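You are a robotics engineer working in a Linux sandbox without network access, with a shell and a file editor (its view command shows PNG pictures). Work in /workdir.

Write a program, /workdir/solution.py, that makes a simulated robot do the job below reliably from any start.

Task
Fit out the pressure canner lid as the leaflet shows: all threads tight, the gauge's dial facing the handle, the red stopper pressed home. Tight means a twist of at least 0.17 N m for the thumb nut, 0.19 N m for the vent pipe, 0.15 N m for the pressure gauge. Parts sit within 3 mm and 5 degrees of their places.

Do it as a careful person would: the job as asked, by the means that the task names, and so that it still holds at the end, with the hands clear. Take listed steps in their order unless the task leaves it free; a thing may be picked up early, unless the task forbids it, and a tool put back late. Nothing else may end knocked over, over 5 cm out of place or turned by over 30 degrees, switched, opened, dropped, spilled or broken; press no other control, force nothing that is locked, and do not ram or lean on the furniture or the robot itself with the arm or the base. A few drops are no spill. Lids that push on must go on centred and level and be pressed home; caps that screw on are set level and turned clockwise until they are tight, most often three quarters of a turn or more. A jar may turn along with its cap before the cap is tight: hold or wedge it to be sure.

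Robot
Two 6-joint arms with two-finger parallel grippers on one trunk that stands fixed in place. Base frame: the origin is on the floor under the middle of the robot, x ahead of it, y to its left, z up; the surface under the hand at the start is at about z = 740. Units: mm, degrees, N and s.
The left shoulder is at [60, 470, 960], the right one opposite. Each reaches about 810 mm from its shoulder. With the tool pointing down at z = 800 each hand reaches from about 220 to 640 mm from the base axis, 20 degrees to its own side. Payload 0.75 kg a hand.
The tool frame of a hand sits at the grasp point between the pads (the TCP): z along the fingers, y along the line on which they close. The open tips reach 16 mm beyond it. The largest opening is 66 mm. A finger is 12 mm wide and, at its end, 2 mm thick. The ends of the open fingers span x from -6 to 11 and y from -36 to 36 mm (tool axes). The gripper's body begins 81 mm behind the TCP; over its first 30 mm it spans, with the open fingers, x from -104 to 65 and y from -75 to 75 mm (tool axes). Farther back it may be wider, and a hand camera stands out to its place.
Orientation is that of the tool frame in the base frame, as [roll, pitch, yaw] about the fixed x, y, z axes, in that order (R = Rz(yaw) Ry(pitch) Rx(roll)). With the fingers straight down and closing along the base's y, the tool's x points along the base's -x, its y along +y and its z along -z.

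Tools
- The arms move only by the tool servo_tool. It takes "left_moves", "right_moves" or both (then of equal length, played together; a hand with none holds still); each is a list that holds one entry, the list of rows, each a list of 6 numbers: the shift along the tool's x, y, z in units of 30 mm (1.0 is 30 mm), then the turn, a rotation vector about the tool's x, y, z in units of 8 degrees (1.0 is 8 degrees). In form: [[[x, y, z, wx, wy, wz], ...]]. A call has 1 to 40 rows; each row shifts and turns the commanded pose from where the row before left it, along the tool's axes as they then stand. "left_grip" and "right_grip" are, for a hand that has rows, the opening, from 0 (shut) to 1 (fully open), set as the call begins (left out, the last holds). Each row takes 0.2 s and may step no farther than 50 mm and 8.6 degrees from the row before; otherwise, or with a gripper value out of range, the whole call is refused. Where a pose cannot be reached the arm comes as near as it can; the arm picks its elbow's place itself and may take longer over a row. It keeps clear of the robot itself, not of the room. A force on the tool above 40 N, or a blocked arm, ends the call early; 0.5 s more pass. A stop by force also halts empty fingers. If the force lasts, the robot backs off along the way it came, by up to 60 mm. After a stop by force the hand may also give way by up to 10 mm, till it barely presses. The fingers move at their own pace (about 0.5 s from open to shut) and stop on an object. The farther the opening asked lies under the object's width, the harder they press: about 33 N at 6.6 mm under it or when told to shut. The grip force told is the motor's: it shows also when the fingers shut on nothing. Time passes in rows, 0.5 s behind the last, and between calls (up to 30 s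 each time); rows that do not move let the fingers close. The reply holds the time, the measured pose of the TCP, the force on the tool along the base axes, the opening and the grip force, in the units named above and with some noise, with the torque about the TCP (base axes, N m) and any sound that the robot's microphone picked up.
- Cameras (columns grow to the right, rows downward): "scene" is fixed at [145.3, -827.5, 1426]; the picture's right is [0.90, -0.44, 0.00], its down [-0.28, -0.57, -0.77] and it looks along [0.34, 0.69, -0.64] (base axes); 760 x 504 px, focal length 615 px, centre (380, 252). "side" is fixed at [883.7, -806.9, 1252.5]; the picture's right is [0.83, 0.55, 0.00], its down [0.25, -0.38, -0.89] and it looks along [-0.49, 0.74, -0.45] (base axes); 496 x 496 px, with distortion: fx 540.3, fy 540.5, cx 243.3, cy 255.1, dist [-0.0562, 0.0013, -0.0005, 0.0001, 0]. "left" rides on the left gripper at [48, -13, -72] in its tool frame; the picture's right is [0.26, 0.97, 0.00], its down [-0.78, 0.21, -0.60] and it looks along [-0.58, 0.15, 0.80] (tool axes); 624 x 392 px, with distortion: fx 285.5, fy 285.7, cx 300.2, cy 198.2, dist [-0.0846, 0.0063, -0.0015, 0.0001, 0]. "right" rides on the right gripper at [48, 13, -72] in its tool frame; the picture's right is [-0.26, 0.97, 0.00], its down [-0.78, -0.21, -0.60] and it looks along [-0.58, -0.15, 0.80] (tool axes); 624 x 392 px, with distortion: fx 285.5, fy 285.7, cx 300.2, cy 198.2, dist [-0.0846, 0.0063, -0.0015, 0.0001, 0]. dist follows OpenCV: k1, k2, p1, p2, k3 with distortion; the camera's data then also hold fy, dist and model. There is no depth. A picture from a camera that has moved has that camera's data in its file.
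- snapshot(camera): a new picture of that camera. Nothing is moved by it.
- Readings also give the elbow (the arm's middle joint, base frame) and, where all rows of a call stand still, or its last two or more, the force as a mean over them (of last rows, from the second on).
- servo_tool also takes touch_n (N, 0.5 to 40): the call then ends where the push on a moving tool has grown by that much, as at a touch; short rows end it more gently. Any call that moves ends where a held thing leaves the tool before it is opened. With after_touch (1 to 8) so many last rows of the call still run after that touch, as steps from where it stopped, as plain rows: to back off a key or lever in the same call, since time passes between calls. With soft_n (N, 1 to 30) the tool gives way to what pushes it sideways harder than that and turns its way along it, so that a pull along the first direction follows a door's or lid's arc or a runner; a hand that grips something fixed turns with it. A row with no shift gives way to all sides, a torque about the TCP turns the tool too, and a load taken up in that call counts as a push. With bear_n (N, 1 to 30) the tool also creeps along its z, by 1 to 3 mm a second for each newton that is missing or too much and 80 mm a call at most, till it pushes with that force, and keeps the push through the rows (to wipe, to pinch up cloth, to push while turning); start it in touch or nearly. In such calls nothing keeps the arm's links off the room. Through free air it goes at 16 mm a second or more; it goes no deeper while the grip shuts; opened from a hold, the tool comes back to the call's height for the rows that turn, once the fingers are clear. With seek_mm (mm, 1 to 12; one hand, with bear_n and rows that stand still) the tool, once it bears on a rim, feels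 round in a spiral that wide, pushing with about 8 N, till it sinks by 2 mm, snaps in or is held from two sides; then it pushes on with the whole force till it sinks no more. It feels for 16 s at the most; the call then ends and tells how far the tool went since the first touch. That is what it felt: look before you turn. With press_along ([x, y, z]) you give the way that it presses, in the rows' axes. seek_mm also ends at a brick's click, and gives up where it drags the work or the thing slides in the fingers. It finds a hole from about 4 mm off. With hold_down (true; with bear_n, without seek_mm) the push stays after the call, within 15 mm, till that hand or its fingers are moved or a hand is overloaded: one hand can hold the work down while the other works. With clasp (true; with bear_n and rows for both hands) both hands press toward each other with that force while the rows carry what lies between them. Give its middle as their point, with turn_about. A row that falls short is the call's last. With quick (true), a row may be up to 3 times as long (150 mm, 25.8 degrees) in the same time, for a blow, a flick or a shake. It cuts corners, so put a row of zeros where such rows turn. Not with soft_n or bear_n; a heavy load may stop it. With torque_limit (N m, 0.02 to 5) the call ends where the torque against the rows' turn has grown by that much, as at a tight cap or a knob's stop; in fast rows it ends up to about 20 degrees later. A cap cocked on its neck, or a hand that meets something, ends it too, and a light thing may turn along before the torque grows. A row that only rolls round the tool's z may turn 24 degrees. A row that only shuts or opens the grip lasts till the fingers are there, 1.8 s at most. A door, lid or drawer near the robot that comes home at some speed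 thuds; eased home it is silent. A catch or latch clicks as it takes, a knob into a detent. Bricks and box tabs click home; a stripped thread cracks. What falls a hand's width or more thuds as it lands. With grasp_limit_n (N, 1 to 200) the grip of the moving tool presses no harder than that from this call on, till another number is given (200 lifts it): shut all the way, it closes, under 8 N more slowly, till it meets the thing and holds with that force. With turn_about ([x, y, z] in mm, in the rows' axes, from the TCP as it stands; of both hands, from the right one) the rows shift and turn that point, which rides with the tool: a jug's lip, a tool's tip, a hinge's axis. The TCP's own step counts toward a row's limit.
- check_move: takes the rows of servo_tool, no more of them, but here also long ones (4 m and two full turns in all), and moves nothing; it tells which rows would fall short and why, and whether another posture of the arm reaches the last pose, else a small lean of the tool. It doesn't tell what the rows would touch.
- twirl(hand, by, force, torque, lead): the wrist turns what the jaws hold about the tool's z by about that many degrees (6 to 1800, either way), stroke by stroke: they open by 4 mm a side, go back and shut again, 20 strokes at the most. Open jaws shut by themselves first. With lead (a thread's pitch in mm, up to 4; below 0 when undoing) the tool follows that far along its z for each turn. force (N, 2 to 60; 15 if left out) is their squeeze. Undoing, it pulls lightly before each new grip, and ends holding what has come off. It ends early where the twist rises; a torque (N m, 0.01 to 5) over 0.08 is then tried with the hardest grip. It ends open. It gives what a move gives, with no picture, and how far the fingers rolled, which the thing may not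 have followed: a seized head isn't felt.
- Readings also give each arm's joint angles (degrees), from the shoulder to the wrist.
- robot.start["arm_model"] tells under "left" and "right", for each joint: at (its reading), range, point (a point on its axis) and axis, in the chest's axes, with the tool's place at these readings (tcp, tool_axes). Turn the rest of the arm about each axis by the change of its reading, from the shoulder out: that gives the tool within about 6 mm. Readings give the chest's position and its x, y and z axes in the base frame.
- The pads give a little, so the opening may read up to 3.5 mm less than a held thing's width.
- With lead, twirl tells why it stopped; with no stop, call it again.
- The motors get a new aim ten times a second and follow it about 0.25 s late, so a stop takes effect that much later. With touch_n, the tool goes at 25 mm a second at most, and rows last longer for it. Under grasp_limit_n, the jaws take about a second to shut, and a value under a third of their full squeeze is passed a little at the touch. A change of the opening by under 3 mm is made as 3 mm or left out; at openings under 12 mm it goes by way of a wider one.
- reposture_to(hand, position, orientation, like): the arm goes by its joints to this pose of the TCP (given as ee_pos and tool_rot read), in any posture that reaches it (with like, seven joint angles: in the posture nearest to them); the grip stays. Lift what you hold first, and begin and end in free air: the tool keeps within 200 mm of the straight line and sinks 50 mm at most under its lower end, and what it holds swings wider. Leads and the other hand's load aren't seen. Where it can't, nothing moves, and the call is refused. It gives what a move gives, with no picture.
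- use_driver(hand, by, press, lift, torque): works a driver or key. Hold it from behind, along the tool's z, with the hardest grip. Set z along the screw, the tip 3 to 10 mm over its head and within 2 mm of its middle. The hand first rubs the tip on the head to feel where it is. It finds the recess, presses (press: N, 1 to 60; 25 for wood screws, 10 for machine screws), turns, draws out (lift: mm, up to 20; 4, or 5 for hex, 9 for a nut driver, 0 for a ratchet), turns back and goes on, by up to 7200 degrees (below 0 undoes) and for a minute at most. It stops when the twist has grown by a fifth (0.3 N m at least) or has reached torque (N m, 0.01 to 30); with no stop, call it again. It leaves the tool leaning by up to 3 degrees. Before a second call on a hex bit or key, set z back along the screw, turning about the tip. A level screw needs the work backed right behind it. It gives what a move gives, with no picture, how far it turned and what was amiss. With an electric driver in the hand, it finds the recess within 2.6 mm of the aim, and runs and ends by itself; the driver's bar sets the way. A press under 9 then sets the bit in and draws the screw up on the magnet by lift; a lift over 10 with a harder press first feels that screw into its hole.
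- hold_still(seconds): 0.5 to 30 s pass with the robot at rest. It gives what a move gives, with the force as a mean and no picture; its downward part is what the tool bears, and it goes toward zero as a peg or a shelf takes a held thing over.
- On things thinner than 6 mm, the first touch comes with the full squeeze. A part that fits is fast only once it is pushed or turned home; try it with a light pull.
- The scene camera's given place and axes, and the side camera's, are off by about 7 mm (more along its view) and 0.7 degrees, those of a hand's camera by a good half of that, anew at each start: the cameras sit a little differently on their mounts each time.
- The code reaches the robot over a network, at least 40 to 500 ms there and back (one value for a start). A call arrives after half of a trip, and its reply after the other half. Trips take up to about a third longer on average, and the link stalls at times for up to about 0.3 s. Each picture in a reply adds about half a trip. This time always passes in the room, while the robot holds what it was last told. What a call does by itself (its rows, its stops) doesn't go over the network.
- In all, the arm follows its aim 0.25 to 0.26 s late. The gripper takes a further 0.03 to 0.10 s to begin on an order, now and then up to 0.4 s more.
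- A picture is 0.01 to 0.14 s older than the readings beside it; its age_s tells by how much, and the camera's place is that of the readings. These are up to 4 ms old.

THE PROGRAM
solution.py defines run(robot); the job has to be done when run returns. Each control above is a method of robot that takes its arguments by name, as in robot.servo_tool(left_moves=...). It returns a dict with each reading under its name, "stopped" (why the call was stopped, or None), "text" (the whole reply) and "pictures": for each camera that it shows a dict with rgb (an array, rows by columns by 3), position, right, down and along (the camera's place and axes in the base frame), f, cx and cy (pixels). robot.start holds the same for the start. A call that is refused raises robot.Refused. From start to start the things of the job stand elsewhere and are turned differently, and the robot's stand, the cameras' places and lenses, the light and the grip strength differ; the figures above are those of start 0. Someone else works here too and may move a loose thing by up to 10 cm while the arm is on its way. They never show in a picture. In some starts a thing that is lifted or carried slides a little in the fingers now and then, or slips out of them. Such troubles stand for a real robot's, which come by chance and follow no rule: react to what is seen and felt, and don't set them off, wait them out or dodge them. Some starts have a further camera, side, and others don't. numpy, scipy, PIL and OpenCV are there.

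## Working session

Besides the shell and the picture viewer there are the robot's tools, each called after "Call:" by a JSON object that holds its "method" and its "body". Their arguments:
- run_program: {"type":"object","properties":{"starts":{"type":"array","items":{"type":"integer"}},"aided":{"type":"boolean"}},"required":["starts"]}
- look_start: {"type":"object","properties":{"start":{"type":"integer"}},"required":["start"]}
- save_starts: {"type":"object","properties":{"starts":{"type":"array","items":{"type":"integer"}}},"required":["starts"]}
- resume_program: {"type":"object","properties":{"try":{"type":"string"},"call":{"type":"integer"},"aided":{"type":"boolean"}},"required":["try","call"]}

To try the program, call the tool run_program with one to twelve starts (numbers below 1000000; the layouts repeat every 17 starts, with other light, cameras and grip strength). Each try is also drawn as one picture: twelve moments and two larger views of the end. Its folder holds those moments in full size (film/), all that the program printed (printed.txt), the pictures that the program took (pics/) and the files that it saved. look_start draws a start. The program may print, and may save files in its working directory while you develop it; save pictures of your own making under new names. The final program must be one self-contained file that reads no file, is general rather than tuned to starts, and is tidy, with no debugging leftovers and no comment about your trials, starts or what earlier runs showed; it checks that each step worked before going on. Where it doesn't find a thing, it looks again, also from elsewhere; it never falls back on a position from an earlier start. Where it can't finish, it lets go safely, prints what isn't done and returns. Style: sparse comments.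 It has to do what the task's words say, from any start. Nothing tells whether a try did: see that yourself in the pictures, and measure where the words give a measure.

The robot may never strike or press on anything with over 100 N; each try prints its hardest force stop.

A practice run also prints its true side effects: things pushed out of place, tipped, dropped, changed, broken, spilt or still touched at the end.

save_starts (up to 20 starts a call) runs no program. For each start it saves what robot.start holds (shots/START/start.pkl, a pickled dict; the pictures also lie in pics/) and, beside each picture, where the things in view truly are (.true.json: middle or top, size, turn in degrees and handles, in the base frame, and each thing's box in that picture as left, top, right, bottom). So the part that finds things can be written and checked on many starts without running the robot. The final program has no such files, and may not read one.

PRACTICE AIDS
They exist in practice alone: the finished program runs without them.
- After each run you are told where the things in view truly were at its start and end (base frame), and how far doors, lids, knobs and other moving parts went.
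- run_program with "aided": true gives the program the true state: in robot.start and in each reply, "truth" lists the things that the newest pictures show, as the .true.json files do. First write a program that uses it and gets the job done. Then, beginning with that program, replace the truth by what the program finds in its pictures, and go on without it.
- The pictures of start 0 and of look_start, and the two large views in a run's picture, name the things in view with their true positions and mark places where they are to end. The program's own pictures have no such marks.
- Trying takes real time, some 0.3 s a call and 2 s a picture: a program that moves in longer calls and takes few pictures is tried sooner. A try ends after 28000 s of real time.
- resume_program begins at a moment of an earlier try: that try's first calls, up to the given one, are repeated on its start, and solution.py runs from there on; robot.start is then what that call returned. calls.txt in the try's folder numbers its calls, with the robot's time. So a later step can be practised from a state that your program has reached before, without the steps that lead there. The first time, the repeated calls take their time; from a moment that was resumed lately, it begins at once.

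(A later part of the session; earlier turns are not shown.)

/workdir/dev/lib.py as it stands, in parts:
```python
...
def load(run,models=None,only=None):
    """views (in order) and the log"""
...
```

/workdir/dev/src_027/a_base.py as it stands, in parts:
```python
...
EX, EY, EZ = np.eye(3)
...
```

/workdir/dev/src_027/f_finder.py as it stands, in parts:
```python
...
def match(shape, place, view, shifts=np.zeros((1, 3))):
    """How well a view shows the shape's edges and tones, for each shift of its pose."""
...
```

```bash
cd /workdir; cat src/i_bench.py; cat src/j_handling.py
```

```text
# ---------------------------------------------------------------- getting about, and looking

PARK = (250, 450, 1030, 0, 0, 0)
# x, y, z, facing, lean and bank of the left hand; the right hand's are their mirror images.
SURVEY = [(340, 420, 970, -30, -10, -25), (380, 410, 990, -90, -25, -5), (420, 460, 980, -90, -5, -5),
          (520, 280, 980, -60, -30, 25), (490, 230, 950, -80, -15, 15), (450, 10, 930, -80, 35, -10),
          (260, 0, 970, -100, -15, 0), (380, 0, 1010, 30, -30, -25), (450, 160, 990, 50, -30, -10),
          (430, 330, 1010, 50, -25, -25), (250, 100, 980, -20, -5, -5), (230, 80, 960, 20, 35, -25)]


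def mirrored(arm, x, y, z, facing, lean, bank):
    return pose([x, y * arm.side, z], rot(facing * arm.side * EZ) @ rot(bank * arm.side * EX) @ pointing_down(0, lean))


def back(distance):
    return pose(-distance * EZ)


def hide(view, shape, place):
    """Leaves out of a view what a shape covers."""
    view.clear, view.layers = view.clear & ~paint(view, shape, place, 4), None


class Bench:
    """Both arms in the scene."""

    def __init__(self, robot):
        self.arms, self.scene = [Arm(robot, hand) for hand in HANDS], Scene()
        self.last_looks, self.poor_views, self.lid_in_doubt = [], [], False

    def other(self, arm):
        return self.arms[arm is self.arms[0]]

    def held(self, arm):
        return next((part for part in self.scene.parts if part.arm is arm), None)

    def relief(self, without=None):
        return Relief(self.scene.heights(without))

    def travel(self, arm, goal, opening=None, together=False):
        """Goes to a pose by the joints, as low as things and the other hand allow."""
        other, part, relief = self.other(arm), self.held(arm), self.relief()
        if not together:
            self.park(other)
        hand, end, ways = Hand(round(min(opening or arm.opening, 54))), arm.model.motor_angles(goal), []
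        points = hand.points[::2] if part is None else np.vstack([hand.points[::2], apply(part.in_hand, part.kind.points)])
        for height in (0, 810, 840, 870, 900, 940, 990, 1060):
            corners = [arm.q, arm.lifted(arm.q, height), arm.lifted(end, height), end]
            legs = [(a, b) for a, b in zip(corners, corners[1:]) if np.any(a != b)]
            tools = np.array([arm.tool] + [arm.model.tool(q) for a, b in legs for q in arm.sweep(b, 15, a)])
            near, far = relief.room(tools, points), relief.room(tools, points, 'wide')
            gone, left = (np.linalg.norm(tools[:, :2, 3] - tools[k, :2, 3], axis=1) for k in (0, -1))
            room = np.where(np.minimum(gone, left) > 30, far - 14, near - np.minimum(np.where(gone < left, near[0], near[-1]) - 3, 10))
            room = np.minimum(room, off_plank(tools) + 3)
            if not other.parked:
                apart = Hand(round(min(other.opening, 54))).gap_to(hand, inverse(other.tool) @ tools)
                room = np.minimum(room, apart - min(apart[0], apart[-1], 40) + 5)
            ways.append((room.min(), legs))
            if room.min() > 0:
                break
        room, legs = max(ways, key=lambda way: way[0])
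        note('travel' if room > 0 else 'TIGHT WAY', arm.hand, height, room, goal[:3, 3], end)
        arm.parked = False
        arm.follow([q for a, b in legs for q in arm.sweep(b, 35, a) + [b]], opening, anchor=True)

    def park(self, arm):
        if not arm.parked:
            self.travel(arm, mirrored(arm, *PARK), together=True)
            arm.parked = True

    def lift(self, arm):
        """Raises a hand with what it holds, straight up as far as a stud may reach."""
        up = list(arm.line(shifted(arm.tool, (55 if self.scene.over_lid(arm.tool) else 25) * EZ), 7))
        arm.follow(up + arm.sweep(arm.lifted(up[-1], arm.model.tool(up[-1])[2, 3] + 20), 12, up[-1]), free=False, rest=1)

    def look(self, arm):
        view = arm.look()
        mask_fingers(view, 5)
        return view

    def look_round(self):
        """Views of the whole table from both hands."""
        views = []
        for arm in self.arms:
            for place in SURVEY:
                self.travel(arm, mirrored(arm, *place), None if self.held(arm) else FULL_OPENING)
                views.append(self.look(arm))
                views[-1].reading = np.array(arm.reply[arm.hand + '_ee_pos'])
                if self.held(arm):
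                    hide(views[-1], self.held(arm).kind.shape, arm.tool @ self.held(arm).in_hand)
        self.park(self.arms[1])
        return views

    def calibrate(self, views):
        for arm in self.arms:
            own = [view for view in views if view.model is arm.model]
            arm.model.camera_offset = np.mean([view.given[:3, 3] - view.reading for view in own], 0)
        for view in views:
            view.update()
        points, seen = feature_tracks(views, [cv2.erode(view.clear, np.uint8(disc(7))) > 0 for view in views])
        if len(points) < 60:
            raise Trouble('the cameras see too little to be calibrated')
        misses = adjust(views, points, seen)
        note('calibrated', len(points), np.median(misses), (misses < 1.2).mean())
        if np.median(misses) > 1:
            raise Trouble('the views do not agree')
        for arm in self.arms:
            arm.model.grey = middle_grey([view for view in views if view.model is arm.model])

    def close_looks(self, point, earlier=()):
        """Two more views of a point, from other sides than earlier ones and those that led to trouble."""
        views, relief = list(earlier), self.relief()
        for _ in range(2):
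            arm, tool = viewpoint([a for a in self.arms if not self.held(a)], point, relief, views + self.poor_views[-3:])
            self.travel(arm, tool, FULL_OPENING)
            views.append(self.look(arm))
        self.last_looks = views[-2:]
        return views

    def locate(self, part):
        """Sees closely how a loose part lies. Where it is not as last seen, looks around there, then everywhere."""
        scene, kind = self.scene, part.kind
        for attempt in range(5):
            if part.place is None:
                scene.read(self.look_round())
                if part.place is None:
                    continue
            last, mark = part.middle, apply(part.place, kind.mark)
            views = self.close_looks(last)
            known = search(kind.shape, [part.place], views, 4, 3, 5)
            place, score = search_part(kind, mark[:2], look_up(scene.bare(), mark), views, known[1] < kind.sure)
            note('locate', kind.name, known[1], score, apply(known[0] - part.place, kind.middle), tilt(part.place), tilt(known[0]), tilt(place))
            if known[1] > score - 0.03:
                place, score = right_way_round(kind, known[0], views), known[1]
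            part.place = place if score > 0.85 * kind.sure else None
            if part.place is not None:
                return views
            if attempt < 3:
                self.look_near(part, last, views)
        raise Trouble('the %s is not to be found' % kind.name)

    def look_near(self, part, point, views=()):
        """Looks for a lost part around a point."""
        views, relief = list(views), self.relief()
        for turn in (0, 90, 180, 270):
            spot = np.r_[point[:2], BOARD_Z] + 45 * bearing(turn)
            arm, tool = viewpoint([a for a in self.arms if not self.held(a)], spot, relief, views[-1:], far=True)
            self.travel(arm, tool, FULL_OPENING)
            views.append(self.look(arm))
        self.scene.find(part.kind, views, point)

    def sight_lid(self, views, point, without=None):
        """Tells whether the lid is found in views, near where it was."""
        scene, shape = self.scene, self.scene.lid_shape(without)
        place, share = fit_lid(shape, scene.lid, views, point, 7, 5)
        if share < 0.58:
            wide = fit_lid(shape, scene.lid, views, point, 28, 30)[0]
            place, share = max((place, share), fit_lid(shape, wide, views, point, 4, 5), key=lambda f: f[1])
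        note('lid', share, apply(place - scene.lid, point), turn_between(place, scene.lid))
        if share > 0.45:
            scene.place_lid(place)
        return share > 0.45

    def confirm_lid(self, views, point, doubtful=None):
        """The lid must be seen in views, with or else without a doubtful part on it."""
        if not (self.sight_lid(views, point) or doubtful and self.sight_lid(views, point, doubtful)):
            self.lid_in_doubt = True
            raise Trouble('the lid is not seen where it was')

    def find_lid(self):
        views = []
        for _ in range(2):
            views = self.close_looks(apply(self.scene.lid, LID_TOP * EZ), views)
            if self.sight_lid(views, LID_TOP * EZ):
                break
        else:
            self.scene.read(self.look_round())
        self.lid_in_doubt = False

    def check_hold(self, part, fresh=False):
        """Sees how a part sits in the fingers: just taken it may lie a little aside, later it may have slid down or swung.
        Returns the view, with the part left out."""
        arm, kind = part.arm, part.kind
        if abs(arm.opening - part.hand.width) > 6:
            raise Trouble('the %s has slipped out' % kind.name)
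        view = self.look(arm)
        pad, down = view.tool @ pose([PAD, 0, 11]), -view.tool[2, :3]
        way = cross(EY, apply(inverse(pad), view.eye)) if fresh else down + part.down
        axes = pad[:3, :3] @ rot(heading(way[::-2]) * EY)
        on_pad, shifts = inverse(pad) @ view.tool @ part.in_hand, np.outer(steps(3 if fresh else 9, 1), axes[:, 2])
        turns = [(0.03, [bank, 0, 0]) for bank in ((0, -6, 6, -12, 12, -17, 17) if kind is HANDLE else (0,))]
        turns += [(0.12 + abs(swing) / 600, [0, swing, 0]) for swing in (-8, 8, -16, 16, -26, 26)]
        shape, starts, found = moved(kind.shape, on_pad), [(0.0, pad)], []
        for margin, turn in turns:
            start = pad @ pose(rotation=rot(turn))
            starts.append((margin, shifted(start, shifts[match(shape, start, view, shifts).argmax()])))
        for margin, start in starts:
            place, share, _ = fit(shape, start, [view], (0.15, 0.6, 2, 1.5, 2 if fresh else 0.7, 1.5), REACHES[2:], axes)
            found.append((share / 2 + match(shape, place, view)[0] - margin, place))
        score, place = max(found, key=lambda f: f[0])
        note('hold', kind.name, 'fresh' * fresh, score, apply(inverse(view.tool) @ place @ on_pad, kind.middle), (inverse(pad) @ place)[:3, 3], rotvec((inverse(pad) @ place)[:3, :3]), arm.opening)
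        if score > 0.4:
            part.in_hand = inverse(view.tool) @ place @ on_pad
        part.place, part.down = view.tool @ part.in_hand, down
        keep(view, kind.shape, part.place)
        hide(view, kind.shape, part.place)
        return view


# ---------------------------------------------------------------- picking up and passing on

def pinched(kind, place, grasp):
    """A part's pose in the hand once the fingers have centred and squared it; `place` is that before."""
    closing = place[:3, :3] @ grasp.tool[:3, 1]
    if kind.round:
        closing = unit(EY - place[1, 2] * place[:3, 2])
    middle = apply(place, grasp.middle)
    return shifted(turned(place, np.degrees(cross(closing * np.sign(closing[1]), EY)), middle), -middle[1] * EY)


def respun(kind, place, like):
    """A part's pose, with the spin that a symmetric part leaves open set as in another pose."""
    turn = heading(place[:3, :3].T @ like[:3, 0])
    return place @ spun(turn if kind.round else 180.0 * (abs(turn) > 90))


def along_sight(place, view, point, height):
    """A pose, shifted along the line of sight until one of its points is at this height."""
    point = apply(place, point)
    return shifted(place, (point - view.eye) * (height - point[2]) / (point - view.eye)[2])


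class Handling(Bench):
    """Gets a part into a hand that can bring it to its goal."""

    def fetch(self, part, goals, threaded):
        kind = part.kind
        for _ in range(6):
            if not part.arm:
                self.pick(part, goals, threaded)
            arm, given, relief = part.arm, inverse(part.in_hand), self.relief()
            direct, lean = goal_costs(arm, goals @ given, part.hand, relief, threaded).min(), angle_between(given[:3, 2], -EZ)
            if threaded and (lean > 12 or norm(apply(given, 11 * EZ)[:2]) > 7):
                direct = np.inf
            note('direct', arm.hand, direct, lean)
            if direct < SET_DOWN + 1:
                return
            delivery, crossing = delivery_costs(self.arms, kind, goals, threaded, relief), self.crossing(kind, relief)
            stood, taker = min(((SET_DOWN + delivery[a].min() + (0 if a is arm else crossing), a) for a in (arm, self.other(arm))),
                               key=lambda way: way[0])
            stood = stood if kind is NUT and lean < 52 else np.inf
            costs, poses = passing_costs(kind, given, part.hand)
            costs += passed_on(kind, delivery, 2, crossing)[self.other(arm)]
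            worthwhile = [k for k in np.argsort(costs)[:8] if costs[k] < min(direct, stood)]
            if not any(self.hand_over(part, grasps(kind)[k], poses[k]) for k in worthwhile):
                if direct <= min(stood, 30):
                    return
                self.put_down(part, taker)
        raise Trouble('the %s cannot be brought into a fitting grasp' % kind.name)

    def pick(self, part, goals, threaded):
        kind, views = part.kind, self.locate(part)
        relief = self.relief(part)
        options = {arm: pick_options(arm, part, relief) for arm in self.arms}
        onward = passed_on(kind, delivery_costs(self.arms, kind, goals, threaded, relief), 3, self.crossing(kind, relief))
        costs = np.array([options[arm][0] + onward[arm] for arm in self.arms])
        which, k = np.unravel_index(costs.argmin(), costs.shape)
        arm, cost = self.arms[which], costs.min()
        if not np.isfinite(cost):
            self.draw_near(part, relief)
            raise Trouble('no grasp gets the %s to its place' % kind.name)
        grasp, grip = grasps(kind)[k], inverse(part.place) @ options[arm][1][k]
        note('pick', kind.name, arm.hand, cost, grasp.middle, 'lean', angle_between((part.place @ grip)[:3, 2], -EZ), angle_between(grip[:3, 2], -EZ))
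        self.travel(arm, part.place @ grip @ back(30), grasp.hand.opening + 6)
        view = self.look(arm)
        place, score = search(kind.shape, [part.place], [view], 4, 0, 1)
        place = along_sight(place, view, kind.middle, part.middle[2])
        if score < 0.6 * kind.sure:
            raise Trouble('the %s is no longer where it was' % kind.name)
        place = fit(kind.shape, shifted(part.place, apply(place - part.place, kind.middle)), [view], (2, 2, 0.1, 0.3, 0.3, 2), REACHES[2:])[0]
        note('last look', score, apply(place - part.place, kind.middle), turn_between(place, part.place))
        part.place = respun(kind, place, part.place) if kind.round else place
        keep(view, kind.shape, part.place)
        self.take(arm, part, grasp, part.place @ grip)
        self.check_hold(part, fresh=True)
        self.lift(arm)
        self.check_hold(part)

    def draw_near(self, part, relief):
        """Pinches a part that lies too far out, however askew, and draws it toward the arm."""
        arm = min(self.arms, key=lambda a: norm(a.chain.shoulder - part.middle))
        costs, tools = pick_options(arm, part, relief, range(-48, 49, 8))
        if not np.isfinite(costs.min()) or self.scene.over_lid(part.place):
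            return
        tool, hand, way = tools[costs.argmin()], Hand(30), unit((arm.chain.shoulder - part.middle) * [1, 1, 0])
        free = relief.room(shifted(part.place, np.outer(range(25, 81, 5), way)), part.kind.points, 'tight') > -5
        way *= 20 + 5 * np.argmin(np.r_[free, False])
        note('draw near', costs.min(), way, angle_between(tool[:3, 2], -EZ))
        self.travel(arm, tool @ back(30), hand.opening)
        self.go_round(arm, hand, tool, part.kind.name)
        arm.grip(0)
        arm.move(shifted(tool, way + 2 * EZ), 8, free=False)
        part.place = shifted(part.place, way)
        self.let_go(arm, hand)

    def let_go(self, arm, hand, distance=45):
        arm.relax()
        arm.grip(hand.opening)
        if distance:
            arm.move(arm.tool @ back(distance), 8, free=False)

    def go_round(self, arm, hand, tool, name):
        arm.move(tool @ back(12), 8, hand.opening)
        arm.settle(tool @ back(12), 12 * EZ, 1.5, 3, 2)
        arm.move(tool, 4, free=False)
        arm.settle(tool, 12 * EZ, 1.3, 1.5, 2)
        if norm(apply(arm.tool - tool, 12 * EZ)) > 6:
            raise Trouble('the fingers do not get round the %s' % name)

    def close_on(self, arm, hand, tool, name):
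        """Goes round a thing with open fingers, and shuts them. Returns the tool's pose before that."""
        self.go_round(arm, hand, tool, name)
        before = arm.tool
        arm.grip(0)
        note('shut', apply(inverse(tool) @ before, 12 * EZ) - 12 * EZ, arm.opening, hand.width)
        if not -5 < arm.opening - hand.width < 3:
            arm.grip(hand.opening)
            arm.move(tool @ back(35), 8)
            raise Trouble('the fingers did not close on the %s' % name)
        return before

    def take(self, arm, part, grasp, tool):
        tool = self.close_on(arm, grasp.hand, tool, part.kind.name)
        part.arm, part.hand, part.in_hand = arm, grasp.hand, pinched(part.kind, inverse(tool) @ part.place, grasp)
        part.down = -tool[2, :3]

    def release(self, part, distance=40):
        arm = part.arm
        arm.grip(part.hand.opening)
        part.arm, part.place = None, arm.tool @ part.in_hand
        arm.move(arm.tool @ back(distance), 8, free=False)

    def hand_over(self, part, grasp, taken):
        """Passes a part to the other hand, which sees for itself where the part is."""
        giver, taker, kind = part.arm, self.other(part.arm), part.kind
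        place = meeting(part, taker, taken, (part.hand, grasp.hand), self.scene.lid, self.relief())
        if place is None:
            return False
        note('hand over', kind.name, giver.hand, place[:3, 3], grasp.middle, angle_between(taken[:3, 2], -EZ), angle_between(taken[:3, 2], inverse(part.in_hand)[:3, 2]))
        self.travel(giver, place @ inverse(part.in_hand))
        self.check_hold(part)
        shape = kind.shape + moved(fingers(giver.opening), inverse(part.in_hand))
        self.travel(taker, part.place @ taken @ back(90), grasp.hand.opening + 6, together=True)
        # A first view with the wrist turned aside gives the depth.
        asides = part.place @ taken @ back(90) @ spun(np.array([90.0, -90, 60, -60, 30, -30, 0]))
        free = np.isfinite(taker.model.strain(asides)) & (part.hand.gap_to(grasp.hand, inverse(giver.tool) @ asides) > 20)
        free &= (self.relief().room(asides, grasp.hand.points) > 12) & (np.abs(taker.chain.solve(asides)[:, 5] - taker.q[5]) < 120)
        taker.move(asides[free.argmax() if free.any() else -1], 20, rest=1)
        views = [self.look(taker)]
        taker.move(part.place @ taken @ back(90), 20)
        taker.anchor()
        for distance, reach in ((55, 13), (28, 3)):
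            taker.move(part.place @ taken @ back(distance), 12, rest=1)
            views.append(self.look(taker))
            place, score = search(shape, [part.place], views, reach, reach, 1.5)
            note('sees', score, apply(place - part.place, kind.middle), turn_between(place, part.place), free)
            keep(views[-1], shape, place)
            if score < 0.4:
                raise Trouble('the %s is not seen in the other hand' % kind.name)
            part.place = respun(kind, place, part.place)
        opening = part.hand.opening
        self.take(taker, part, grasp, part.place @ taken)
        giver.grip(opening)
        giver.move(giver.tool @ back(80), 10)
        self.check_hold(part, fresh=True)
        self.park(giver)
        return True

    def flat_spots(self, kind, relief):
        heights, size = relief.tight[::CELL, ::CELL], np.ptp(kind.points, axis=0).max() / 2
        high, low = (pick(heights, footprint=disc((size + more) / CELL))
                     for pick, more in ((ndimage.maximum_filter, 22), (ndimage.minimum_filter, 8)))
        flat = ndimage.binary_erosion(self.scene.table, iterations=15) & (high - low < 1.5) & (high < TABLE_Z + 45)
        return level(heights)[::3, ::3][flat[::3, ::3]]

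    def crossing(self, kind, relief):
        """The cost of the best spot for a nut that both hands reach from above."""
        spots = self.flat_spots(kind, relief) if kind is NUT else np.zeros((0, 3))
        return sum(overhead_costs(arm, spots[np.abs(spots[:, 1]) < 150] + 20 * EZ) for arm in self.arms).min(initial=np.inf)

    def put_down(self, part, taker):
        """Lays a held part, upright if that can be, on a flat spot where the taker can get it from above."""
        arm, kind, scene, relief = part.arm, part.kind, self.scene, self.relief()
        spots = self.flat_spots(kind, relief)
        given, places = inverse(part.in_hand), []
        for rest in kind.rests:
            attitudes = pose(rotation=rot(rest * EY)) @ spun(np.arange(0.0, 360, 15 if kind.round else 180))
            attitude = attitudes[(attitudes @ given)[:, 2, 2].argmin()] @ pose(-kind.middle)
            places.append(spun(np.arange(0.0, 360, 30)) @ shifted(attitude, -apply(attitude, kind.points)[:, 2].min() * EZ))
        places = pose(spots)[:, None] @ np.vstack(places)
        apart = np.linalg.norm(spots - scene.lid[:3, 3], axis=1)
        cost = overhead_costs(taker, spots + 20 * EZ).clip(max=20) + apart / 200 + (2 if taker is not arm else 12) * (apart < LID_RADIUS)
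        cost = cost[:, None] + reach_costs(arm, places @ given) + 4 * (places[..., 2, 2] < 0.9)
        places = places.reshape(-1, 4, 4)[np.argsort(cost, None)[:200]]
        cost = np.sort(cost, None)[:200] + relief.cost(shifted(places, 3 * EZ) @ given, part.hand.points)
        if not np.isfinite(cost.min(initial=np.inf)):
            raise Trouble('there is no room to put the %s down' % kind.name)
        place = places[cost.argmin()]
        note('put down', kind.name, cost.min(), place[:3, 3], tilt(place))
        self.travel(arm, shifted(place, 25 * EZ) @ given)
        self.check_hold(part)
        arm.move(shifted(place, 6 * EZ) @ inverse(part.in_hand), 6)
        arm.move(shifted(place, -2 * EZ) @ inverse(part.in_hand), 2.5, free=False)
        self.release(part)
```

```bash
cd /workdir; cat dev/n.sh dev/f.sh dev/t41.py dev/t40.py; ls runs | tail -12; dev/n.sh 027_12 'STEP|stroke|thread|EXAMINE|TROUBLE|  on |regrip' 260 | sed -n '/STEP gauge/,$p' | head -90
```

```text
#!/bin/bash
# n.sh run_start pattern [width]
f=/workdir/runs/${1/_/_start}/notes.txt
grep -E "${2:-.}" $f | grep -vE ' travel | == state' | sed -E 's/ [0-9]+s / /; s/(stroke [0-9.]+ [0-9.]+ [^ ]+ ).*(( [^ ]+){5})$/\1..\2/' | cut -c1-${3:-200}
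f () 
{ 
    awk -v a=$2 -v b=$3 '{n=substr($1,2)+0; if(n>=a&&n<=b)print}' runs/${R:-027}_start$1/notes.txt | grep -vE ' travel | == state' | sed -E 's/ [0-9]+s / /; s/(stroke [-0-9.]+ [0-9.]+ [^ ]+ ).*(( [^ ]+){7})$/\1..\2/; s/; the commanded pose is now the measured one//' | cut -c1-${4:-170}
}
import pickle,numpy as np,sys
np.set_printoptions(precision=2,suppress=True,linewidth=200)
run,h,a,b=sys.argv[1],sys.argv[2],int(sys.argv[3]),int(sys.argv[4])
L=pickle.load(open('runs/%s/log.pkl'%run.replace('_','_start'),'rb'))
pat=sys.argv[5] if len(sys.argv)>5 else 'canner lid'
for n in range(a,b+1):
    name,k,d=L['log'][n-1]
    T=d.get('truth'); T=T['things'] if isinstance(T,dict) else T or []
    if 'left_ee_pos' in d:
        print(n,len(k.get(h+'_moves',[[]])[0]),np.array(d[h+'_ee_pos']),d[h+'_tool_rot'][2],d[h+'_grip_width'],np.array(d[h+'_ft_force']),d[h+'_ft_torque'][2],[(*t['centre'],t['yaw'],t['tilt']) for t in T if t['name'].endswith(pat)],d.get('heard') or '')
import sys,re,glob
for d in sorted(glob.glob('/workdir/runs/%s_start*'%sys.argv[1])):
    ins=None
    for l in open(d+'/notes.txt'):
        p=l.split()
        if len(p)<3: continue
        if p[2]=='insert': ins=l; on=None; first=None
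        elif p[2]=='on': on=l
        elif p[2]=='stroke':
            if first is None: first=p[3]
            if float(re.match(r'[-0-9.]+',p[-1].split(':')[1]).group())>0.25:
                b=re.findall(r'\[(.*?)\]',ins); print(d[-7:].split('t')[-1],ins.split()[0],re.search(r'insert (.*?) \[',ins).group(1)[-12:],'z',[x.split()[2] for x in b[1:-1]],'xy',b[-2].split()[:2],'F',b[-1],'on',on.split('on ')[1].strip(),'| end',*p[-2:])
025_start12
025_start2
025_start5
025_start8
027_start10
027_start12
027_start2
027_start3
027_start4
027_start6
027_start8
027_start9
#720 STEP gauge
#776   on [-0.2 -1.6 -0.6] 0.48 -3.25
#781 stroke -3.41 52.50 1396:0.07 1350:0.04 1306:0.10 1261:0.09 1242:0.08
#788 regrip 0.72 [-0.1 0.0 0.6] 0.41
#795 stroke -1.27 53.70 1197:0.09 1152:0.05 1107:0.07 1063:0.05
#802 regrip 0.68 [-0.0 0.0 0.5] 0.37
#809 stroke -1.45 53.40 1018:0.06 973:0.05 929:0.06 883:0.05
#816 regrip 0.72 [-0.1 -0.0 0.7] -0.01
#825 stroke 0.62 54.00 839:0.05 794:0.00 749:0.11 704:0.05
#832 regrip 0.68 [-0.1 0.0 0.6] 0.05
#841 stroke -1.18 54.00 660:0.08 615:0.05 570:0.06 525:0.02 523:0.08
#848 regrip 0.68 [-0.1 -0.0 0.5] -0.25
#855 stroke -1.78 53.70 478:0.06 433:0.03 388:0.03 343:0.04
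#862 regrip 0.66 [-0.0 0.1 0.4] 0.08
#869 stroke -0.79 54.00 299:0.06 254:0.04 209:0.09 164:0.10
#876 regrip 0.69 [-0.1 -0.0 0.5] -0.17
#891 stroke -1.14 53.70 119:0.04 74:0.05 29:0.00 16:0.07 10:0.14 4:0.19 2:0.20 1:0.22 -2:0.25 -3:0.26 -5:0.28 -7:0.31
#904 EXAMINE gauge 1.16 [0.2 -0.4 0.5] 0.71 -11.26
#904 thread -8.01 False True
#907 regrip 0.72 [-0.1 0.0 0.1] 0.74
#926 regrip 0.68 [-0.1 0.2 0.0] -0.91
#946 regrip 0.76 [-0.2 -0.1 0.3] 0.30
#964 regrip 0.67 [0.0 0.1 0.2] -0.21
#982 regrip 0.76 [-0.1 -0.1 0.4] 0.16
#999 regrip 0.70 [0.0 0.1 0.1] 0.53
#1016 regrip 0.74 [-0.2 -0.1 0.3] 0.07
#1032 regrip 0.70 [-0.0 0.1 0.3] 0.57
#1041 TROUBLE the gauge does not face the handle
#1045 STEP gauge
#1061   on [0.2 -0.2 0.7] 0.47 4.22
#1066 stroke -0.21 53.10 1395:0.06 1351:0.05 1306:0.07 1260:0.06 1234:0.02
#1073 regrip 0.73 [-0.1 -0.0 0.6] -0.30
#1080 stroke -0.61 53.40 1189:0.03 1144:0.06 1099:0.10 1055:0.06
#1087 regrip 0.68 [-0.0 -0.0 0.4] 0.30
#1097 stroke -0.95 54.00 1011:0.03 966:0.03 921:0.06 876:0.06 874:0.05
#1104 regrip 0.74 [-0.0 -0.1 0.6] -0.25
#1112 stroke -0.45 53.40 830:0.09 784:-0.01 740:0.08 695:0.04
#1119 regrip 0.68 [0.0 0.1 0.2] -0.31
#1128 stroke -1.28 52.50 650:0.11 605:0.08 560:0.03 515:0.07
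#1135 regrip 0.72 [-0.0 -0.1 0.4] -0.26
#1144 stroke -0.89 53.10 470:0.08 425:0.04 380:0.07 335:0.06
#1151 regrip 0.66 [-0.0 0.0 0.3] -0.34
#1160 stroke -0.41 52.20 290:0.09 245:0.05 200:0.05 155:0.06
#1167 regrip 0.71 [-0.1 -0.1 0.6] -0.32
#1186 stroke 1.67 54.90 110:0.02 .. 7:0.31 5:0.26 3:0.35 1:0.29 0:0.54
#1195 EXAMINE gauge 1.03 [-0.1 0.3 0.4] 0.31 4.52
#1195 thread 0.30 False True
#1199 regrip 0.73 [-0.1 -0.0 -0.0] -0.04
#1215 regrip 0.70 [0.0 0.1 0.2] -0.20
#1232 regrip 0.77 [-0.1 -0.1 0.4] 0.26
#1248 regrip 0.69 [0.0 0.1 0.3] 0.10
#1264 regrip 0.77 [-0.1 -0.1 0.3] -0.12
#1280 regrip 0.68 [-0.0 0.1 0.3] -0.03
#1296 regrip 0.72 [-0.1 -0.0 0.4] -0.15
#1312 regrip 0.71 [-0.0 0.1 0.1] 0.40
#1321 TROUBLE the gauge does not face the handle
#1325 STEP gauge
#1341   on [0.4 -0.1 0.4] 0.48 1.03
#1346 stroke -0.56 53.10 1396:0.05 1351:0.00 1306:0.07 1261:0.09 1237:0.04
#1353 regrip 0.73 [-0.1 0.0 0.3] -0.02
#1360 stroke -0.97 53.70 1192:0.06 1147:0.08 1102:0.08 1058:0.03
#1367 regrip 0.71 [-0.0 0.0 0.4] 0.06
#1375 stroke -0.27 53.70 1013:0.06 968:0.07 923:0.04 878:0.10
#1382 regrip 0.74 [-0.1 -0.1 0.7] -0.29
#1389 stroke -0.86 53.40 833:0.08 788:0.08 743:0.02 698:0.05
#1396 regrip 0.67 [-0.0 0.1 0.4] -0.58
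#1403 stroke -2.07 53.40 653:0.08 608:0.06 563:0.08 518:0.05
#1410 regrip 0.74 [-0.0 -0.1 0.6] -0.36
#1417 stroke -0.86 53.70 473:0.07 428:0.07 383:0.08 338:0.07
#1424 regrip 0.65 [-0.1 0.1 0.5] -0.22
#1433 stroke -0.13 54.00 293:0.04 248:0.05 204:0.08 159:0.03
#1440 regrip 0.74 [-0.0 -0.1 0.8] -0.52
#1456 stroke -1.34 53.40 114:0.07 69:0.10 24:0.14 16:0.19 14:0.30 12:0.26 10:0.31 9:0.36 7:0.32 5:0.33 3:0.34 1:0.38 1:0.75
#1465 EXAMINE gauge 1.07 [0.0 0.1 0.3] 0.31 0.87
#1465 thread -0.16 False False
#1465 STEP stopper
#1490   on [0.4 -0.8 -2.5] 0.38 -150.16
#1499 EXAMINE stopper 1.58 [0.2 -0.1 1.5] 0.82 -150.01
#1516 EXAMINE stopper 1.49 [0.5 -0.4 0.6] 1.24 -150.13
#1516 STEP regulator
#1589   on [-0.1 0.3 0.0] 0.50 150.01
#1598 EXAMINE regulator 0.88 [-0.2 0.1 0.7] 0.51 147.87
#1598 STEP first weight ring
#1671   on [0.4 0.5 -0.0] 0.40 -119.97
#1680 EXAMINE first weight ring 1.16 [-0.2 -0.0 0.9] 0.86 -121.38
#1680 STEP second weight ring
#1711   on [0.5 1.1 -0.7] 0.27 -134.90
#1720 EXAMINE second weight ring 1.11 [0.3 0.7 0.5] 1.03 -136.16
```

```bash
cd /workdir; cat > dev/t52.py <<'E'
import pickle,numpy as np,sys,glob,re
np.set_printoptions(precision=2,suppress=True,linewidth=200)
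def things(d):
    T=d.get('truth'); return T['things'] if isinstance(T,dict) else T or []
for dd in sorted(glob.glob('runs/%s_start*'%sys.argv[1])):
    L=pickle.load(open(dd+'/log.pkl','rb'))['log']
    def rel(n):
        for m in list(range(n,n-8,-1))+list(range(n,n+12)):
            T={t['name']:t for t in things(L[m-1][2])}
            g=[t for k,t in T.items() if k.endswith('pressure gauge')]; l=[t for k,t in T.items() if k.endswith('canner lid')]
            if g and l: return m,round((g[0]['yaw']-l[0]['yaw']+180)%360-180,1),g[0]['centre'][2]
    on=False
    for l in open(dd+'/notes.txt'):
        p=l.split()
        if len(p)<3 or p[0][0]!='#': continue
        n=int(p[0][1:])
        if p[2]=='STEP': on=p[3]=='gauge'
        if not on: continue
        if p[2]=='on': print(dd[-7:],'ON',n,p[-1],rel(n))
        if p[2]=='stroke': last=p
        if p[2]=='EXAMINE': print('    ',' '.join(last[-9:]),'\n     EX',p[-1],rel(n))
E
python3 dev/t52.py 027
```

```text
start10 ON 823 -2.25 (823, -3.0, 829.0)
     54.00 16:0.22 14:0.20 13:0.22 10:0.25 9:0.24 7:0.28 5:0.32 3:0.34 
     EX 1.02 (954, 1.0, 823.0)
start12 ON 776 -3.25 (776, -3.0, 830.0)
     16:0.07 10:0.14 4:0.19 2:0.20 1:0.22 -2:0.25 -3:0.26 -5:0.28 -7:0.31 
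     EX -11.26 (904, -11.0, 823.0)
start12 ON 1061 4.22 (1061, 5.0, 829.0)
     14:0.26 13:0.28 11:0.30 9:0.27 7:0.31 5:0.26 3:0.35 1:0.29 0:0.54 
     EX 4.52 (1195, 5.0, 823.0)
start12 ON 1341 1.03 (1341, 2.0, 829.0)
     14:0.30 12:0.26 10:0.31 9:0.36 7:0.32 5:0.33 3:0.34 1:0.38 1:0.75 
     EX 0.87 (1465, 1.0, 823.0)
_start2 ON 838 -2.83 (838, -2.0, 829.0)
     #960 1584s stroke 1.08 54.20 3:0.33 
     EX -0.37 (969, 0.0, 823.0)
_start3 ON 880 -2.03 (880, -2.0, 829.0)
     16:0.20 14:0.24 12:0.24 10:0.26 9:0.28 6:0.32 5:0.35 3:0.29 1:0.32 
     EX -0.83 (1005, -1.0, 823.0)
_start4 ON 748 -1.96 (748, -3.0, 829.0)
     16:0.26 14:0.17 12:0.25 10:0.29 8:0.32 7:0.35 4:0.28 2:0.26 0:0.47 
     EX -3.24 (875, -3.0, 823.0)
_start6 ON 817 -2.37 (817, -2.0, 829.0)
     53.60 16:0.17 15:0.25 13:0.27 11:0.28 9:0.33 7:0.32 5:0.38 3:0.39 
     EX 0.78 (951, 1.0, 823.0)
_start8 ON 899 -3.21 (899, -3.0, 829.0)
     #1022 2025s stroke -0.36 53.80 5:0.31 3:0.30 
     EX -0.44 (1031, -1.0, 823.0)
_start9 ON 822 -1.45 (822, -2.0, 830.0)
     -7:0.08 -13:0.12 -19:0.13 -24:0.21 -26:0.24 -28:0.28 -30:0.27 -32:0.29 -33:0.35 
     EX -34.92 (952, -35.0, 823.0)
_start9 ON 1100 -2.32 (1100, -3.0, 829.0)
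     16:0.19 14:0.20 12:0.26 10:0.28 8:0.31 7:0.31 4:0.30 3:0.26 0:0.30 
     EX -2.29 (1221, -2.0, 823.0)
```

```bash
cd /workdir; . dev/f.sh; f 12 760 781 220; echo; f 9 785 828 220; echo; python3 dev/t40.py 027 | cut -c1-230
```

```text
#760 direct left 1.14 0.17
#764 hold gauge  0.93 [1.9 0.0 13.5] [-0.0 -0.1 -0.1] [0.2 0.1 0.7] 53.70
#764 lid 0.81 [0.3 0.2 2.1] 0.91
#773 insert gauge 0 [0.8 -1.0 5.8] [0.3 -0.7 0.7] [0.1 -0.6 -1.7] [-0.1 -0.8 -2.0] [-0.4 -1.6 -4.6] [2.7 -2.3 6.2]
#774   push [-0.5 -1.6 -1.5] [-3.7 4.1 6.5]
#775   push [-0.4 -1.6 -1.5] [-3.6 5.7 5.9]
#776 hold gauge  0.95 [1.9 -0.0 12.3] [-0.0 -0.1 -1.2] [-0.2 -0.4 0.5] 53.10
#776 lid 0.75 [0.1 0.1 0.5] 0.15
#776   on [-0.2 -1.6 -0.6] 0.48 -3.25
#781 stroke -3.41 52.50 1396:0.07 1350:0.04 1306:0.10 1261:0.09 1242:0.08

#788 insert gauge 0 [0.5 0.4 3.3] [0.8 -1.1 -0.5] [0.8 -1.1 -0.5] [1.1 -0.9 -0.8] [1.1 -0.8 -0.8] [-2.1 -1.9 9.2]
#794 insert gauge 1 [0.3 0.1 4.7] [0.6 -0.9 1.4] [0.1 -0.9 0.3] [1.0 -1.2 -0.9] [0.9 -1.1 -0.9] [-14.1 -15.2 9.2]
#801 insert gauge 2 [-1.1 1.4 3.4] [-1.0 0.7 1.8] [-0.7 0.8 1.7] [0.2 1.4 1.5] [0.5 3.6 0.4] [5.7 6.6 11.9]
#804 hold gauge  0.68 [5.0 0.3 5.0] [-0.0 0.3 -1.4] [0.3 -0.0 -0.3] 52.00
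#804 lid 0.70 [-1.7 -3.2 0.6] 0.95
#809 insert gauge 3 [0.3 -1.6 4.5] [1.1 -1.0 4.1] [0.7 -1.5 1.5] [1.0 -1.3 1.3] [1.6 -0.7 1.1] [3.5 2.3 13.5]
#819 insert gauge 4 [0.8 0.7 2.3] [0.7 1.8 -0.9] [1.1 2.1 -1.0] [1.2 2.3 -1.0] [1.5 2.2 -1.0] [1.1 2.8 10.5]
#820   push [1.2 1.9 2.1] [12.6 13.4 9.0]
#821   push [1.0 1.6 2.0] [11.9 13.2 9.3]
#822 hold gauge  0.90 [4.9 0.7 4.6] [-0.0 0.4 -0.4] [-0.0 0.4 -0.8] 51.90
#822 lid 0.70 [0.2 -0.3 -0.4] 0.13
#822   on [1.0 1.1 2.8] 0.76 -1.45

10 #237  thumb nut 0 z ['-0.3', '-2.8', '-4.5', '-6.0'] xy ['-0.7', '0.0'] F 2.8 -3.6 8.8 on [-0.0 0.2 -0.7] 0.52 14.69 | end -34:0.10 -41:0.36
10 #408  thumb nut 0 z ['-0.6', '-2.4', '-2.7', '-2.8'] xy ['0.5', '-0.3'] F 8.7 -9.2 12.5 on [-0.7 1.4 1.2] 0.30 -30.96 | end -41:0.28 -43:0.37
10 #686 vent pipe 0 z ['-0.2', '-0.5', '-2.1', '-2.1'] xy ['0.6', '0.3'] F -2.6 -3.1 12.0 on [0.3 0.3 0.2] 0.44 134.89 | end -17:0.25 -19:0.35
10 #820 gauge 0 z ['2.4', '-0.4', '-2.0', '-2.0'] xy ['-0.4', '0.1'] F 0.6 -1.5 11.9 on [-0.3 -0.0 1.5] 0.39 -2.25 | end 5:0.32 3:0.34
12 #189  thumb nut 0 z ['1.2', '-2.0', '-5.1', '-5.2'] xy ['0.4', '-0.0'] F 4.7 -4.2 10.1 on [0.4 -0.1 -0.8] 0.27 -150.27 | end -7:0.31 -9:0.36
12 #369  thumb nut 0 z ['1.3', '-1.0', '-3.3', '-3.4'] xy ['0.8', '-0.7'] F 6.4 6.8 11.8 on [0.8 -0.7 0.8] 0.12 -135.12 | end -9:0.31 -11:0.34
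12 #638 vent pipe 0 z ['-2.0', '-2.0', '-2.0', '-2.1'] xy ['-0.6', '-0.4'] F -4.7 -10.4 8.3 on [-0.5 0.3 -0.3] 0.38 89.82 | end 10:0.32 8:0.38
12 #773 gauge 0 z ['0.7', '-1.7', '-2.0', '-4.6'] xy ['-0.4', '-1.6'] F 2.7 -2.3 6.2 on [-0.2 -1.6 -0.6] 0.48 -3.25 | end -5:0.28 -7:0.31
12 #1058 gauge 0 z ['-0.6', '-3.3', '-3.4', '-3.4'] xy ['-0.7', '1.2'] F 16.4 -19.2 -2.3 on [0.2 -0.2 0.7] 0.47 4.22 | end 1:0.29 0:0.54
12 #1338 gauge 0 z ['0.9', '-1.0', '-3.3', '-3.3'] xy ['0.1', '-0.1'] F -16.0 18.0 4.9 on [0.4 -0.1 0.4] 0.48 1.03 | end 1:0.38 1:0.75
2 #178  thumb nut 0 z ['1.9', '-1.6', '-4.0', '-5.3'] xy ['0.5', '0.2'] F 5.0 -6.3 8.6 on [0.2 -0.0 -0.8] 0.35 89.84 | end -23:0.28 -25:0.34
2 #430  thumb nut 0 z ['2.2', '-1.6', '-4.3', '-4.4'] xy ['-0.0', '0.5'] F 5.3 -6.7 11.8 on [-0.2 0.2 -0.5] 0.49 89.92 | end -27:0.27 -29:0.35
2 #698 vent pipe 0 z ['-1.5', '-1.6', '-1.5', '-1.7'] xy ['-0.1', '-2.0'] F -8.4 -8.2 7.0 on [1.0 0.0 -1.7] 0.32 -90.38 | end -5:0.33 -7:0.35
2 #835 gauge 0 z ['0.6', '0.5', '-1.8', '-1.8'] xy ['0.6', '0.3'] F -1.9 2.6 10.8 on [-0.1 0.5 1.9] 0.43 -2.83 | end 9:0.31 7:0.30
2 #835 gauge 0 z ['0.6', '0.5', '-1.8', '-1.8'] xy ['0.6', '0.3'] F -1.9 2.6 10.8 on [-0.1 0.5 1.9] 0.43 -2.83 | end 54.20 3:0.33
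3 #190  thumb nut 0 z ['2.1', '-2.2', '-5.3', '-5.4'] xy ['0.9', '0.5'] F 6.4 -5.9 10.6 on [0.7 0.2 -1.1] 0.08 105.01 | end 2:0.23 0:0.32
3 #403  thumb nut 0 z ['-0.0', '-2.4', '-4.9', '-5.0'] xy ['0.2', '-0.1'] F 6.6 -11.2 2.2 on [0.7 -0.1 -0.8] 0.78 135.60 | end -26:0.29 -28:0.35
3 #728 vent pipe 0 z ['-0.9', '-2.1', '-2.2', '-2.2'] xy ['-0.2', '0.1'] F 3.7 4.9 12.7 on [0.6 0.7 -0.5] 0.20 14.96 | end 23.30 -27:0.37
3 #877 gauge 0 z ['3.6', '-2.0', '-2.7', '-5.6'] xy ['0.3', '-0.2'] F 3.2 -2.2 5.6 on [1.9 -0.1 -3.2] 0.95 -2.03 | end 3:0.29 1:0.32
4 #175  thumb nut 0 z ['0.1', '-1.3', '-4.6', '-4.6'] xy ['0.4', '-0.3'] F 0.9 -0.5 10.7 on [0.7 -0.1 -0.8] 0.22 -165.36 | end -12:0.29 -13:0.39
4 #330  thumb nut 0 z ['-0.1', '-3.3', '-4.8', '-4.9'] xy ['0.2', '-0.2'] F 1.3 0.3 6.7 on [0.4 -0.0 -0.6] 0.25 105.21 | end -28:0.26 -29:0.34
4 #611 vent pipe 1 z ['-2.2', '-2.1', '-3.2', '-3.2'] xy ['0.2', '0.8'] F -6.6 -15.7 4.8 on [0.9 0.4 0.5] 0.78 -59.58 | end 18:0.14 13:0.43
4 #745 gauge 0 z ['-0.5', '-1.5', '-5.7', '-5.6'] xy ['1.4', '0.6'] F -10.4 13.4 1.4 on [1.4 -1.6 -1.1] 0.46 -1.96 | end 2:0.26 0:0.47
6 #262  thumb nut 0 z ['1.7', '-2.1', '-4.9', '-5.0'] xy ['0.1', '0.4'] F 3.0 -5.1 10.6 on [0.5 -0.0 -0.2] 0.10 -105.17 | end 3:0.28 2:0.34
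6 #420  thumb nut 0 z ['0.7', '-4.3', '-4.2', '-4.2'] xy ['-0.9', '0.2'] F 15.0 -15.0 0.6 on [-0.6 0.2 0.2] 0.48 120.16 | end -21:0.27 -23:0.39
6 #682 vent pipe 0 z ['1.0', '-2.3', '-4.6', '-4.6'] xy ['0.3', '-0.1'] F -10.8 -13.4 2.9 on [0.4 0.1 -0.3] 0.10 -45.11 | end 6:0.32 4:0.39
6 #814 gauge 0 z ['-1.0', '-1.5', '-2.8', '-2.9'] xy ['-0.1', '-0.1'] F -0.2 -0.1 9.9 on [-0.2 -0.5 0.8] 0.64 -2.37 | end 5:0.38 3:0.39
8 #190  thumb nut 0 z ['1.4', '-1.3', '-2.3', '-4.6'] xy ['0.8', '-0.6'] F 1.8 -3.3 7.2 on [0.5 -0.6 -0.2] 0.52 -134.98 | end -11:0.31 -13:0.35
8 #423  thumb nut 0 z ['1.0', '-0.8', '-3.3', '-5.4'] xy ['-0.5', '-0.1'] F 4.3 -5.4 7.5 on [-0.3 0.1 -0.6] 0.30 45.15 | end -5:0.30 -7:0.39
8 #683 vent pipe 0 z ['2.3', '0.3', '-2.6', '-2.7'] xy ['0.1', '0.8'] F -5.5 -6.9 6.1 on [-0.1 0.3 -0.3] 0.11 75.33 | end -128:0.28 -129:0.34
8 #896 gauge 0 z ['2.2', '-1.3', '-3.8', '-5.3'] xy ['-0.4', '-0.4'] F 3.1 -4.9 8.6 on [-0.6 0.4 0.3] 0.62 -3.21 | end 10:0.27 9:0.28
8 #896 gauge 0 z ['2.2', '-1.3', '-3.8', '-5.3'] xy ['-0.4', '-0.4'] F 3.1 -4.9 8.6 on [-0.6 0.4 0.3] 0.62 -3.21 | end 5:0.31 3:0.30
9 #189  thumb nut 0 z ['3.2', '-0.7', '-3.4', '-6.0'] xy ['0.6', '0.7'] F -4.6 -4.1 6.1 on [0.2 0.3 -1.7] 0.20 -59.70 | end -24:0.30 -26:0.35
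9 #356  thumb nut 0 z ['3.9', '-2.6', '-6.2', '-6.1'] xy ['0.6', '0.4'] F -12.3 18.8 1.6 on [0.7 0.6 -1.7] 0.39 -74.76 | end -17:0.28 -19:0.38
9 #623 vent pipe 0 z ['1.1', '-1.2', '-4.1', '-4.1'] xy ['-0.5', '1.1'] F -5.2 -9.2 4.0 on [-0.6 0.2 -0.8] 0.25 90.60 | end -20:0.26 -21:0.37
9 #819 gauge 4 z ['-0.9', '-1.0', '-1.0', '-1.0'] xy ['1.5', '2.2'] F 1.1 2.8 10.5 on [1.0 1.1 2.8] 0.76 -1.45 | end -32:0.29 -33:0.35
9 #1097 gauge 0 z ['1.0', '-3.0', '-3.0', '-3.1'] xy ['-0.8', '-0.5'] F 4.2 2.2 8.1 on [-0.3 0.3 -0.0] 0.19 -2.32 | end 3:0.26 0:0.30
```

```bash
cd /workdir; python3 - <<'E'
import glob,re
out={}
for d in sorted(glob.glob('runs/027_start*')):
    for l in open(d+'/notes.txt'):
        p=l.split()
        if len(p)<3: continue
        if p[2]=='STEP': st=p[-1]
        if p[2]=='stroke' and float(re.match(r'[-0-9.]+',p[-1].split(':')[1]).group())>0.25 and st!='gauge': out.setdefault(st,[]).append(' '.join(p[5:][-11:]))
for k,v in out.items():
    print(k); print('\n'.join(v))
E
ls runs/027_start2; grep -iE 'tight|twist|torque|went|turn' runs/027_start2/*.txt | grep -v notes.txt | grep -v calls.txt | head
```

```text
nut
-15:0.30 -17:0.30 -19:0.26 -21:0.28 -24:0.25 -26:0.21 -28:0.21 -30:0.16 -32:0.17 -34:0.10 -41:0.36
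-17:0.29 -20:0.29 -22:0.29 -24:0.28 -26:0.16 -29:0.17 -31:0.13 -38:0.22 -40:0.19 -41:0.28 -43:0.37
22:0.10 15:0.12 9:0.09 3:0.09 2:0.19 -0:0.21 -2:0.22 -4:0.25 -6:0.30 -7:0.31 -9:0.36
15:0.00 9:0.13 4:0.13 2:0.16 -0:0.18 -2:0.17 -4:0.22 -6:0.26 -7:0.27 -9:0.31 -11:0.34
-2:0.16 -4:0.17 -6:0.19 -8:0.17 -10:0.17 -12:0.06 -18:0.22 -20:0.25 -21:0.24 -23:0.28 -25:0.34
-6:0.23 -7:0.28 -10:0.30 -12:0.24 -14:0.22 -16:0.17 -18:0.18 -20:0.13 -26:0.21 -27:0.27 -29:0.35
41:0.10 15:0.11 10:0.18 8:0.14 2:0.23 0:0.32
3:0.03 1:0.05 -2:0.07 -3:0.04 -5:0.04 -7:0.11 -13:0.08 -18:0.19 -20:0.14 -26:0.29 -28:0.35
13:0.07 7:0.10 1:0.12 -1:0.09 -3:0.09 -5:0.19 -6:0.19 -8:0.21 -10:0.26 -12:0.29 -13:0.39
-3:0.11 -5:0.03 -7:0.06 -13:0.06 -18:0.22 -20:0.22 -22:0.24 -24:0.25 -26:0.20 -28:0.26 -29:0.34
61:0.07 16:0.10 11:0.11 5:0.20 3:0.28 2:0.34
3:0.01 1:0.10 -1:0.01 -3:0.08 -5:0.07 -7:0.07 -12:0.10 -17:0.23 -20:0.28 -21:0.27 -23:0.39
9:0.04 3:0.11 1:0.09 -1:0.08 -2:0.14 -4:0.19 -6:0.19 -8:0.23 -10:0.25 -11:0.31 -13:0.35
57:0.02 15:0.07 9:0.13 4:0.20 2:0.19 0:0.26 -2:0.28 -4:0.30 -5:0.30 -7:0.39
-0:0.05 -2:0.08 -4:0.12 -6:0.09 -11:0.09 -17:0.19 -19:0.23 -21:0.27 -23:0.30 -24:0.30 -26:0.35
3:0.03 1:0.01 -1:0.04 -3:0.05 -5:0.07 -7:0.12 -12:0.20 -14:0.22 -16:0.27 -17:0.28 -19:0.38
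pipe
3:0.03 1:0.08 -1:0.09 -2:0.12 -4:0.18 -7:0.07 -12:0.17 -14:0.19 -16:0.30 -17:0.25 -19:0.35
237:0.06 192:0.06 147:0.12 101:0.08 57:0.13 15:0.16 14:0.20 12:0.33 10:0.32 8:0.38
105:0.04 60:0.05 15:0.03 9:0.07 3:0.14 2:0.18 -0:0.19 -2:0.25 -3:0.27 -5:0.33 -7:0.35
-27:0.37
197:0.04 152:0.08 108:0.07 62:0.07 18:0.14 13:0.43
243:0.07 198:0.08 154:0.08 108:0.06 64:0.04 18:0.01 12:0.10 7:0.21 6:0.32 4:0.39
-119:0.30 -122:0.27 -124:0.31 -126:0.25 -128:0.28 -129:0.34
9:0.02 3:0.01 1:0.04 -1:0.02 -3:0.10 -5:0.01 -7:0.00 -13:0.12 -18:0.33 -20:0.26 -21:0.37
calls.txt
film
film.png
log.pkl
notes.txt
pics
printed.txt
solution.py
```

```bash
cd /workdir; python3 - <<'E'
import glob,re,numpy as np
for d in sorted(glob.glob('runs/027_start*')+glob.glob('runs/023_start*')):
    res=[];cur=None
    try: f=open(d+'/notes.txt')
    except: continue
    for l in f:
        p=l.split()
        if len(p)<3: continue
        if p[2]=='STEP': cur=[p[-1],'?',[]]; res.append(cur)
        if p[2]=='direct' and cur: cur[1]=p[3][0]
        if p[2]=='stroke':
            for x in p[5:]:
                m=re.match(r'([-0-9]+):([-0-9.]+)',x)
                if m and int(m[1])>60: cur[2].append(float(m[2]))
    print(d[5:],' | '.join('%s %s %.3f±%.3f'%(a,h,np.mean(v),np.std(v)) for a,h,v in res if v))
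E
. dev/f.sh; f 8 790 830 250
```

```text
023_start0 nut r 0.041±0.032 | nut r 0.039±0.028 | pipe r 0.041±0.041 | gauge l 0.050±0.030
023_start1 nut r 0.058±0.048 | nut r 0.036±0.030 | pipe r 0.057±0.059 | gauge l 0.055±0.023
023_start11 nut r 0.049±0.032 | nut r 0.047±0.042 | pipe r 0.040±0.062 | gauge l 0.048±0.026 | gauge r 0.042±0.024 | gauge r 0.039±0.031
023_start3 nut l 0.033±0.031
023_start5 nut l 0.050±0.033 | nut l 0.045±0.040 | pipe r 0.020±0.042 | gauge l 0.048±0.030 | gauge l 0.063±0.033 | gauge r 0.050±0.030
023_start7 nut l 0.044±0.032 | nut l 0.045±0.025 | pipe r 0.022±0.034 | gauge l 0.058±0.030
027_start10 nut l 0.036±0.030 | nut l 0.055±0.022 | pipe r 0.036±0.033 | gauge l 0.072±0.033
027_start12 nut l 0.054±0.047 | nut r 0.049±0.028 | pipe r 0.055±0.023 | gauge l 0.059±0.024 | gauge l 0.056±0.025 | gauge l 0.062±0.023
027_start2 nut l 0.037±0.038 | nut l 0.033±0.029 | pipe r 0.040±0.037 | gauge l 0.059±0.033
027_start3 nut l 0.052±0.039 | nut l 0.048±0.028 | pipe r 0.056±0.027 | gauge l 0.054±0.036
027_start4 nut l 0.063±0.041 | nut l 0.040±0.033 | pipe r 0.053±0.026 | gauge l 0.071±0.035
027_start6 nut l 0.039±0.035 | nut l 0.040±0.025 | pipe r 0.045±0.030 | gauge l 0.060±0.042
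027_start8 nut l 0.044±0.034 | nut l 0.046±0.025 | pipe r 0.060±0.023 | gauge l 0.073±0.025
027_start9 nut r 0.019±0.035 | nut l 0.044±0.025 | pipe r 0.047±0.043 | gauge r 0.038±0.027 | gauge r 0.046±0.023
#793 shut [-0.1 -0.2 -0.4] 23.90 24.60
#802 !! stopped in row 4 (right hand): the held thing left the tool 
#802 TROUBLE stopped in row 4 (right hand): the held thing left the tool
#809 STEP vent pipe
#819 lid 0.63 [1.8 5.2 -0.6] 1.12
#819 EXAMINE vent pipe 0.87 [-0.1 0.0 -0.3] 0.32 -23.26
#822 lid 0.61 [-0.2 -1.0 0.5] 0.17
#822 regrip 0.64 [-0.1 0.1 -0.1] 0.00
#826 shut [0.3 0.4 -0.1] 23.90 24.60
```

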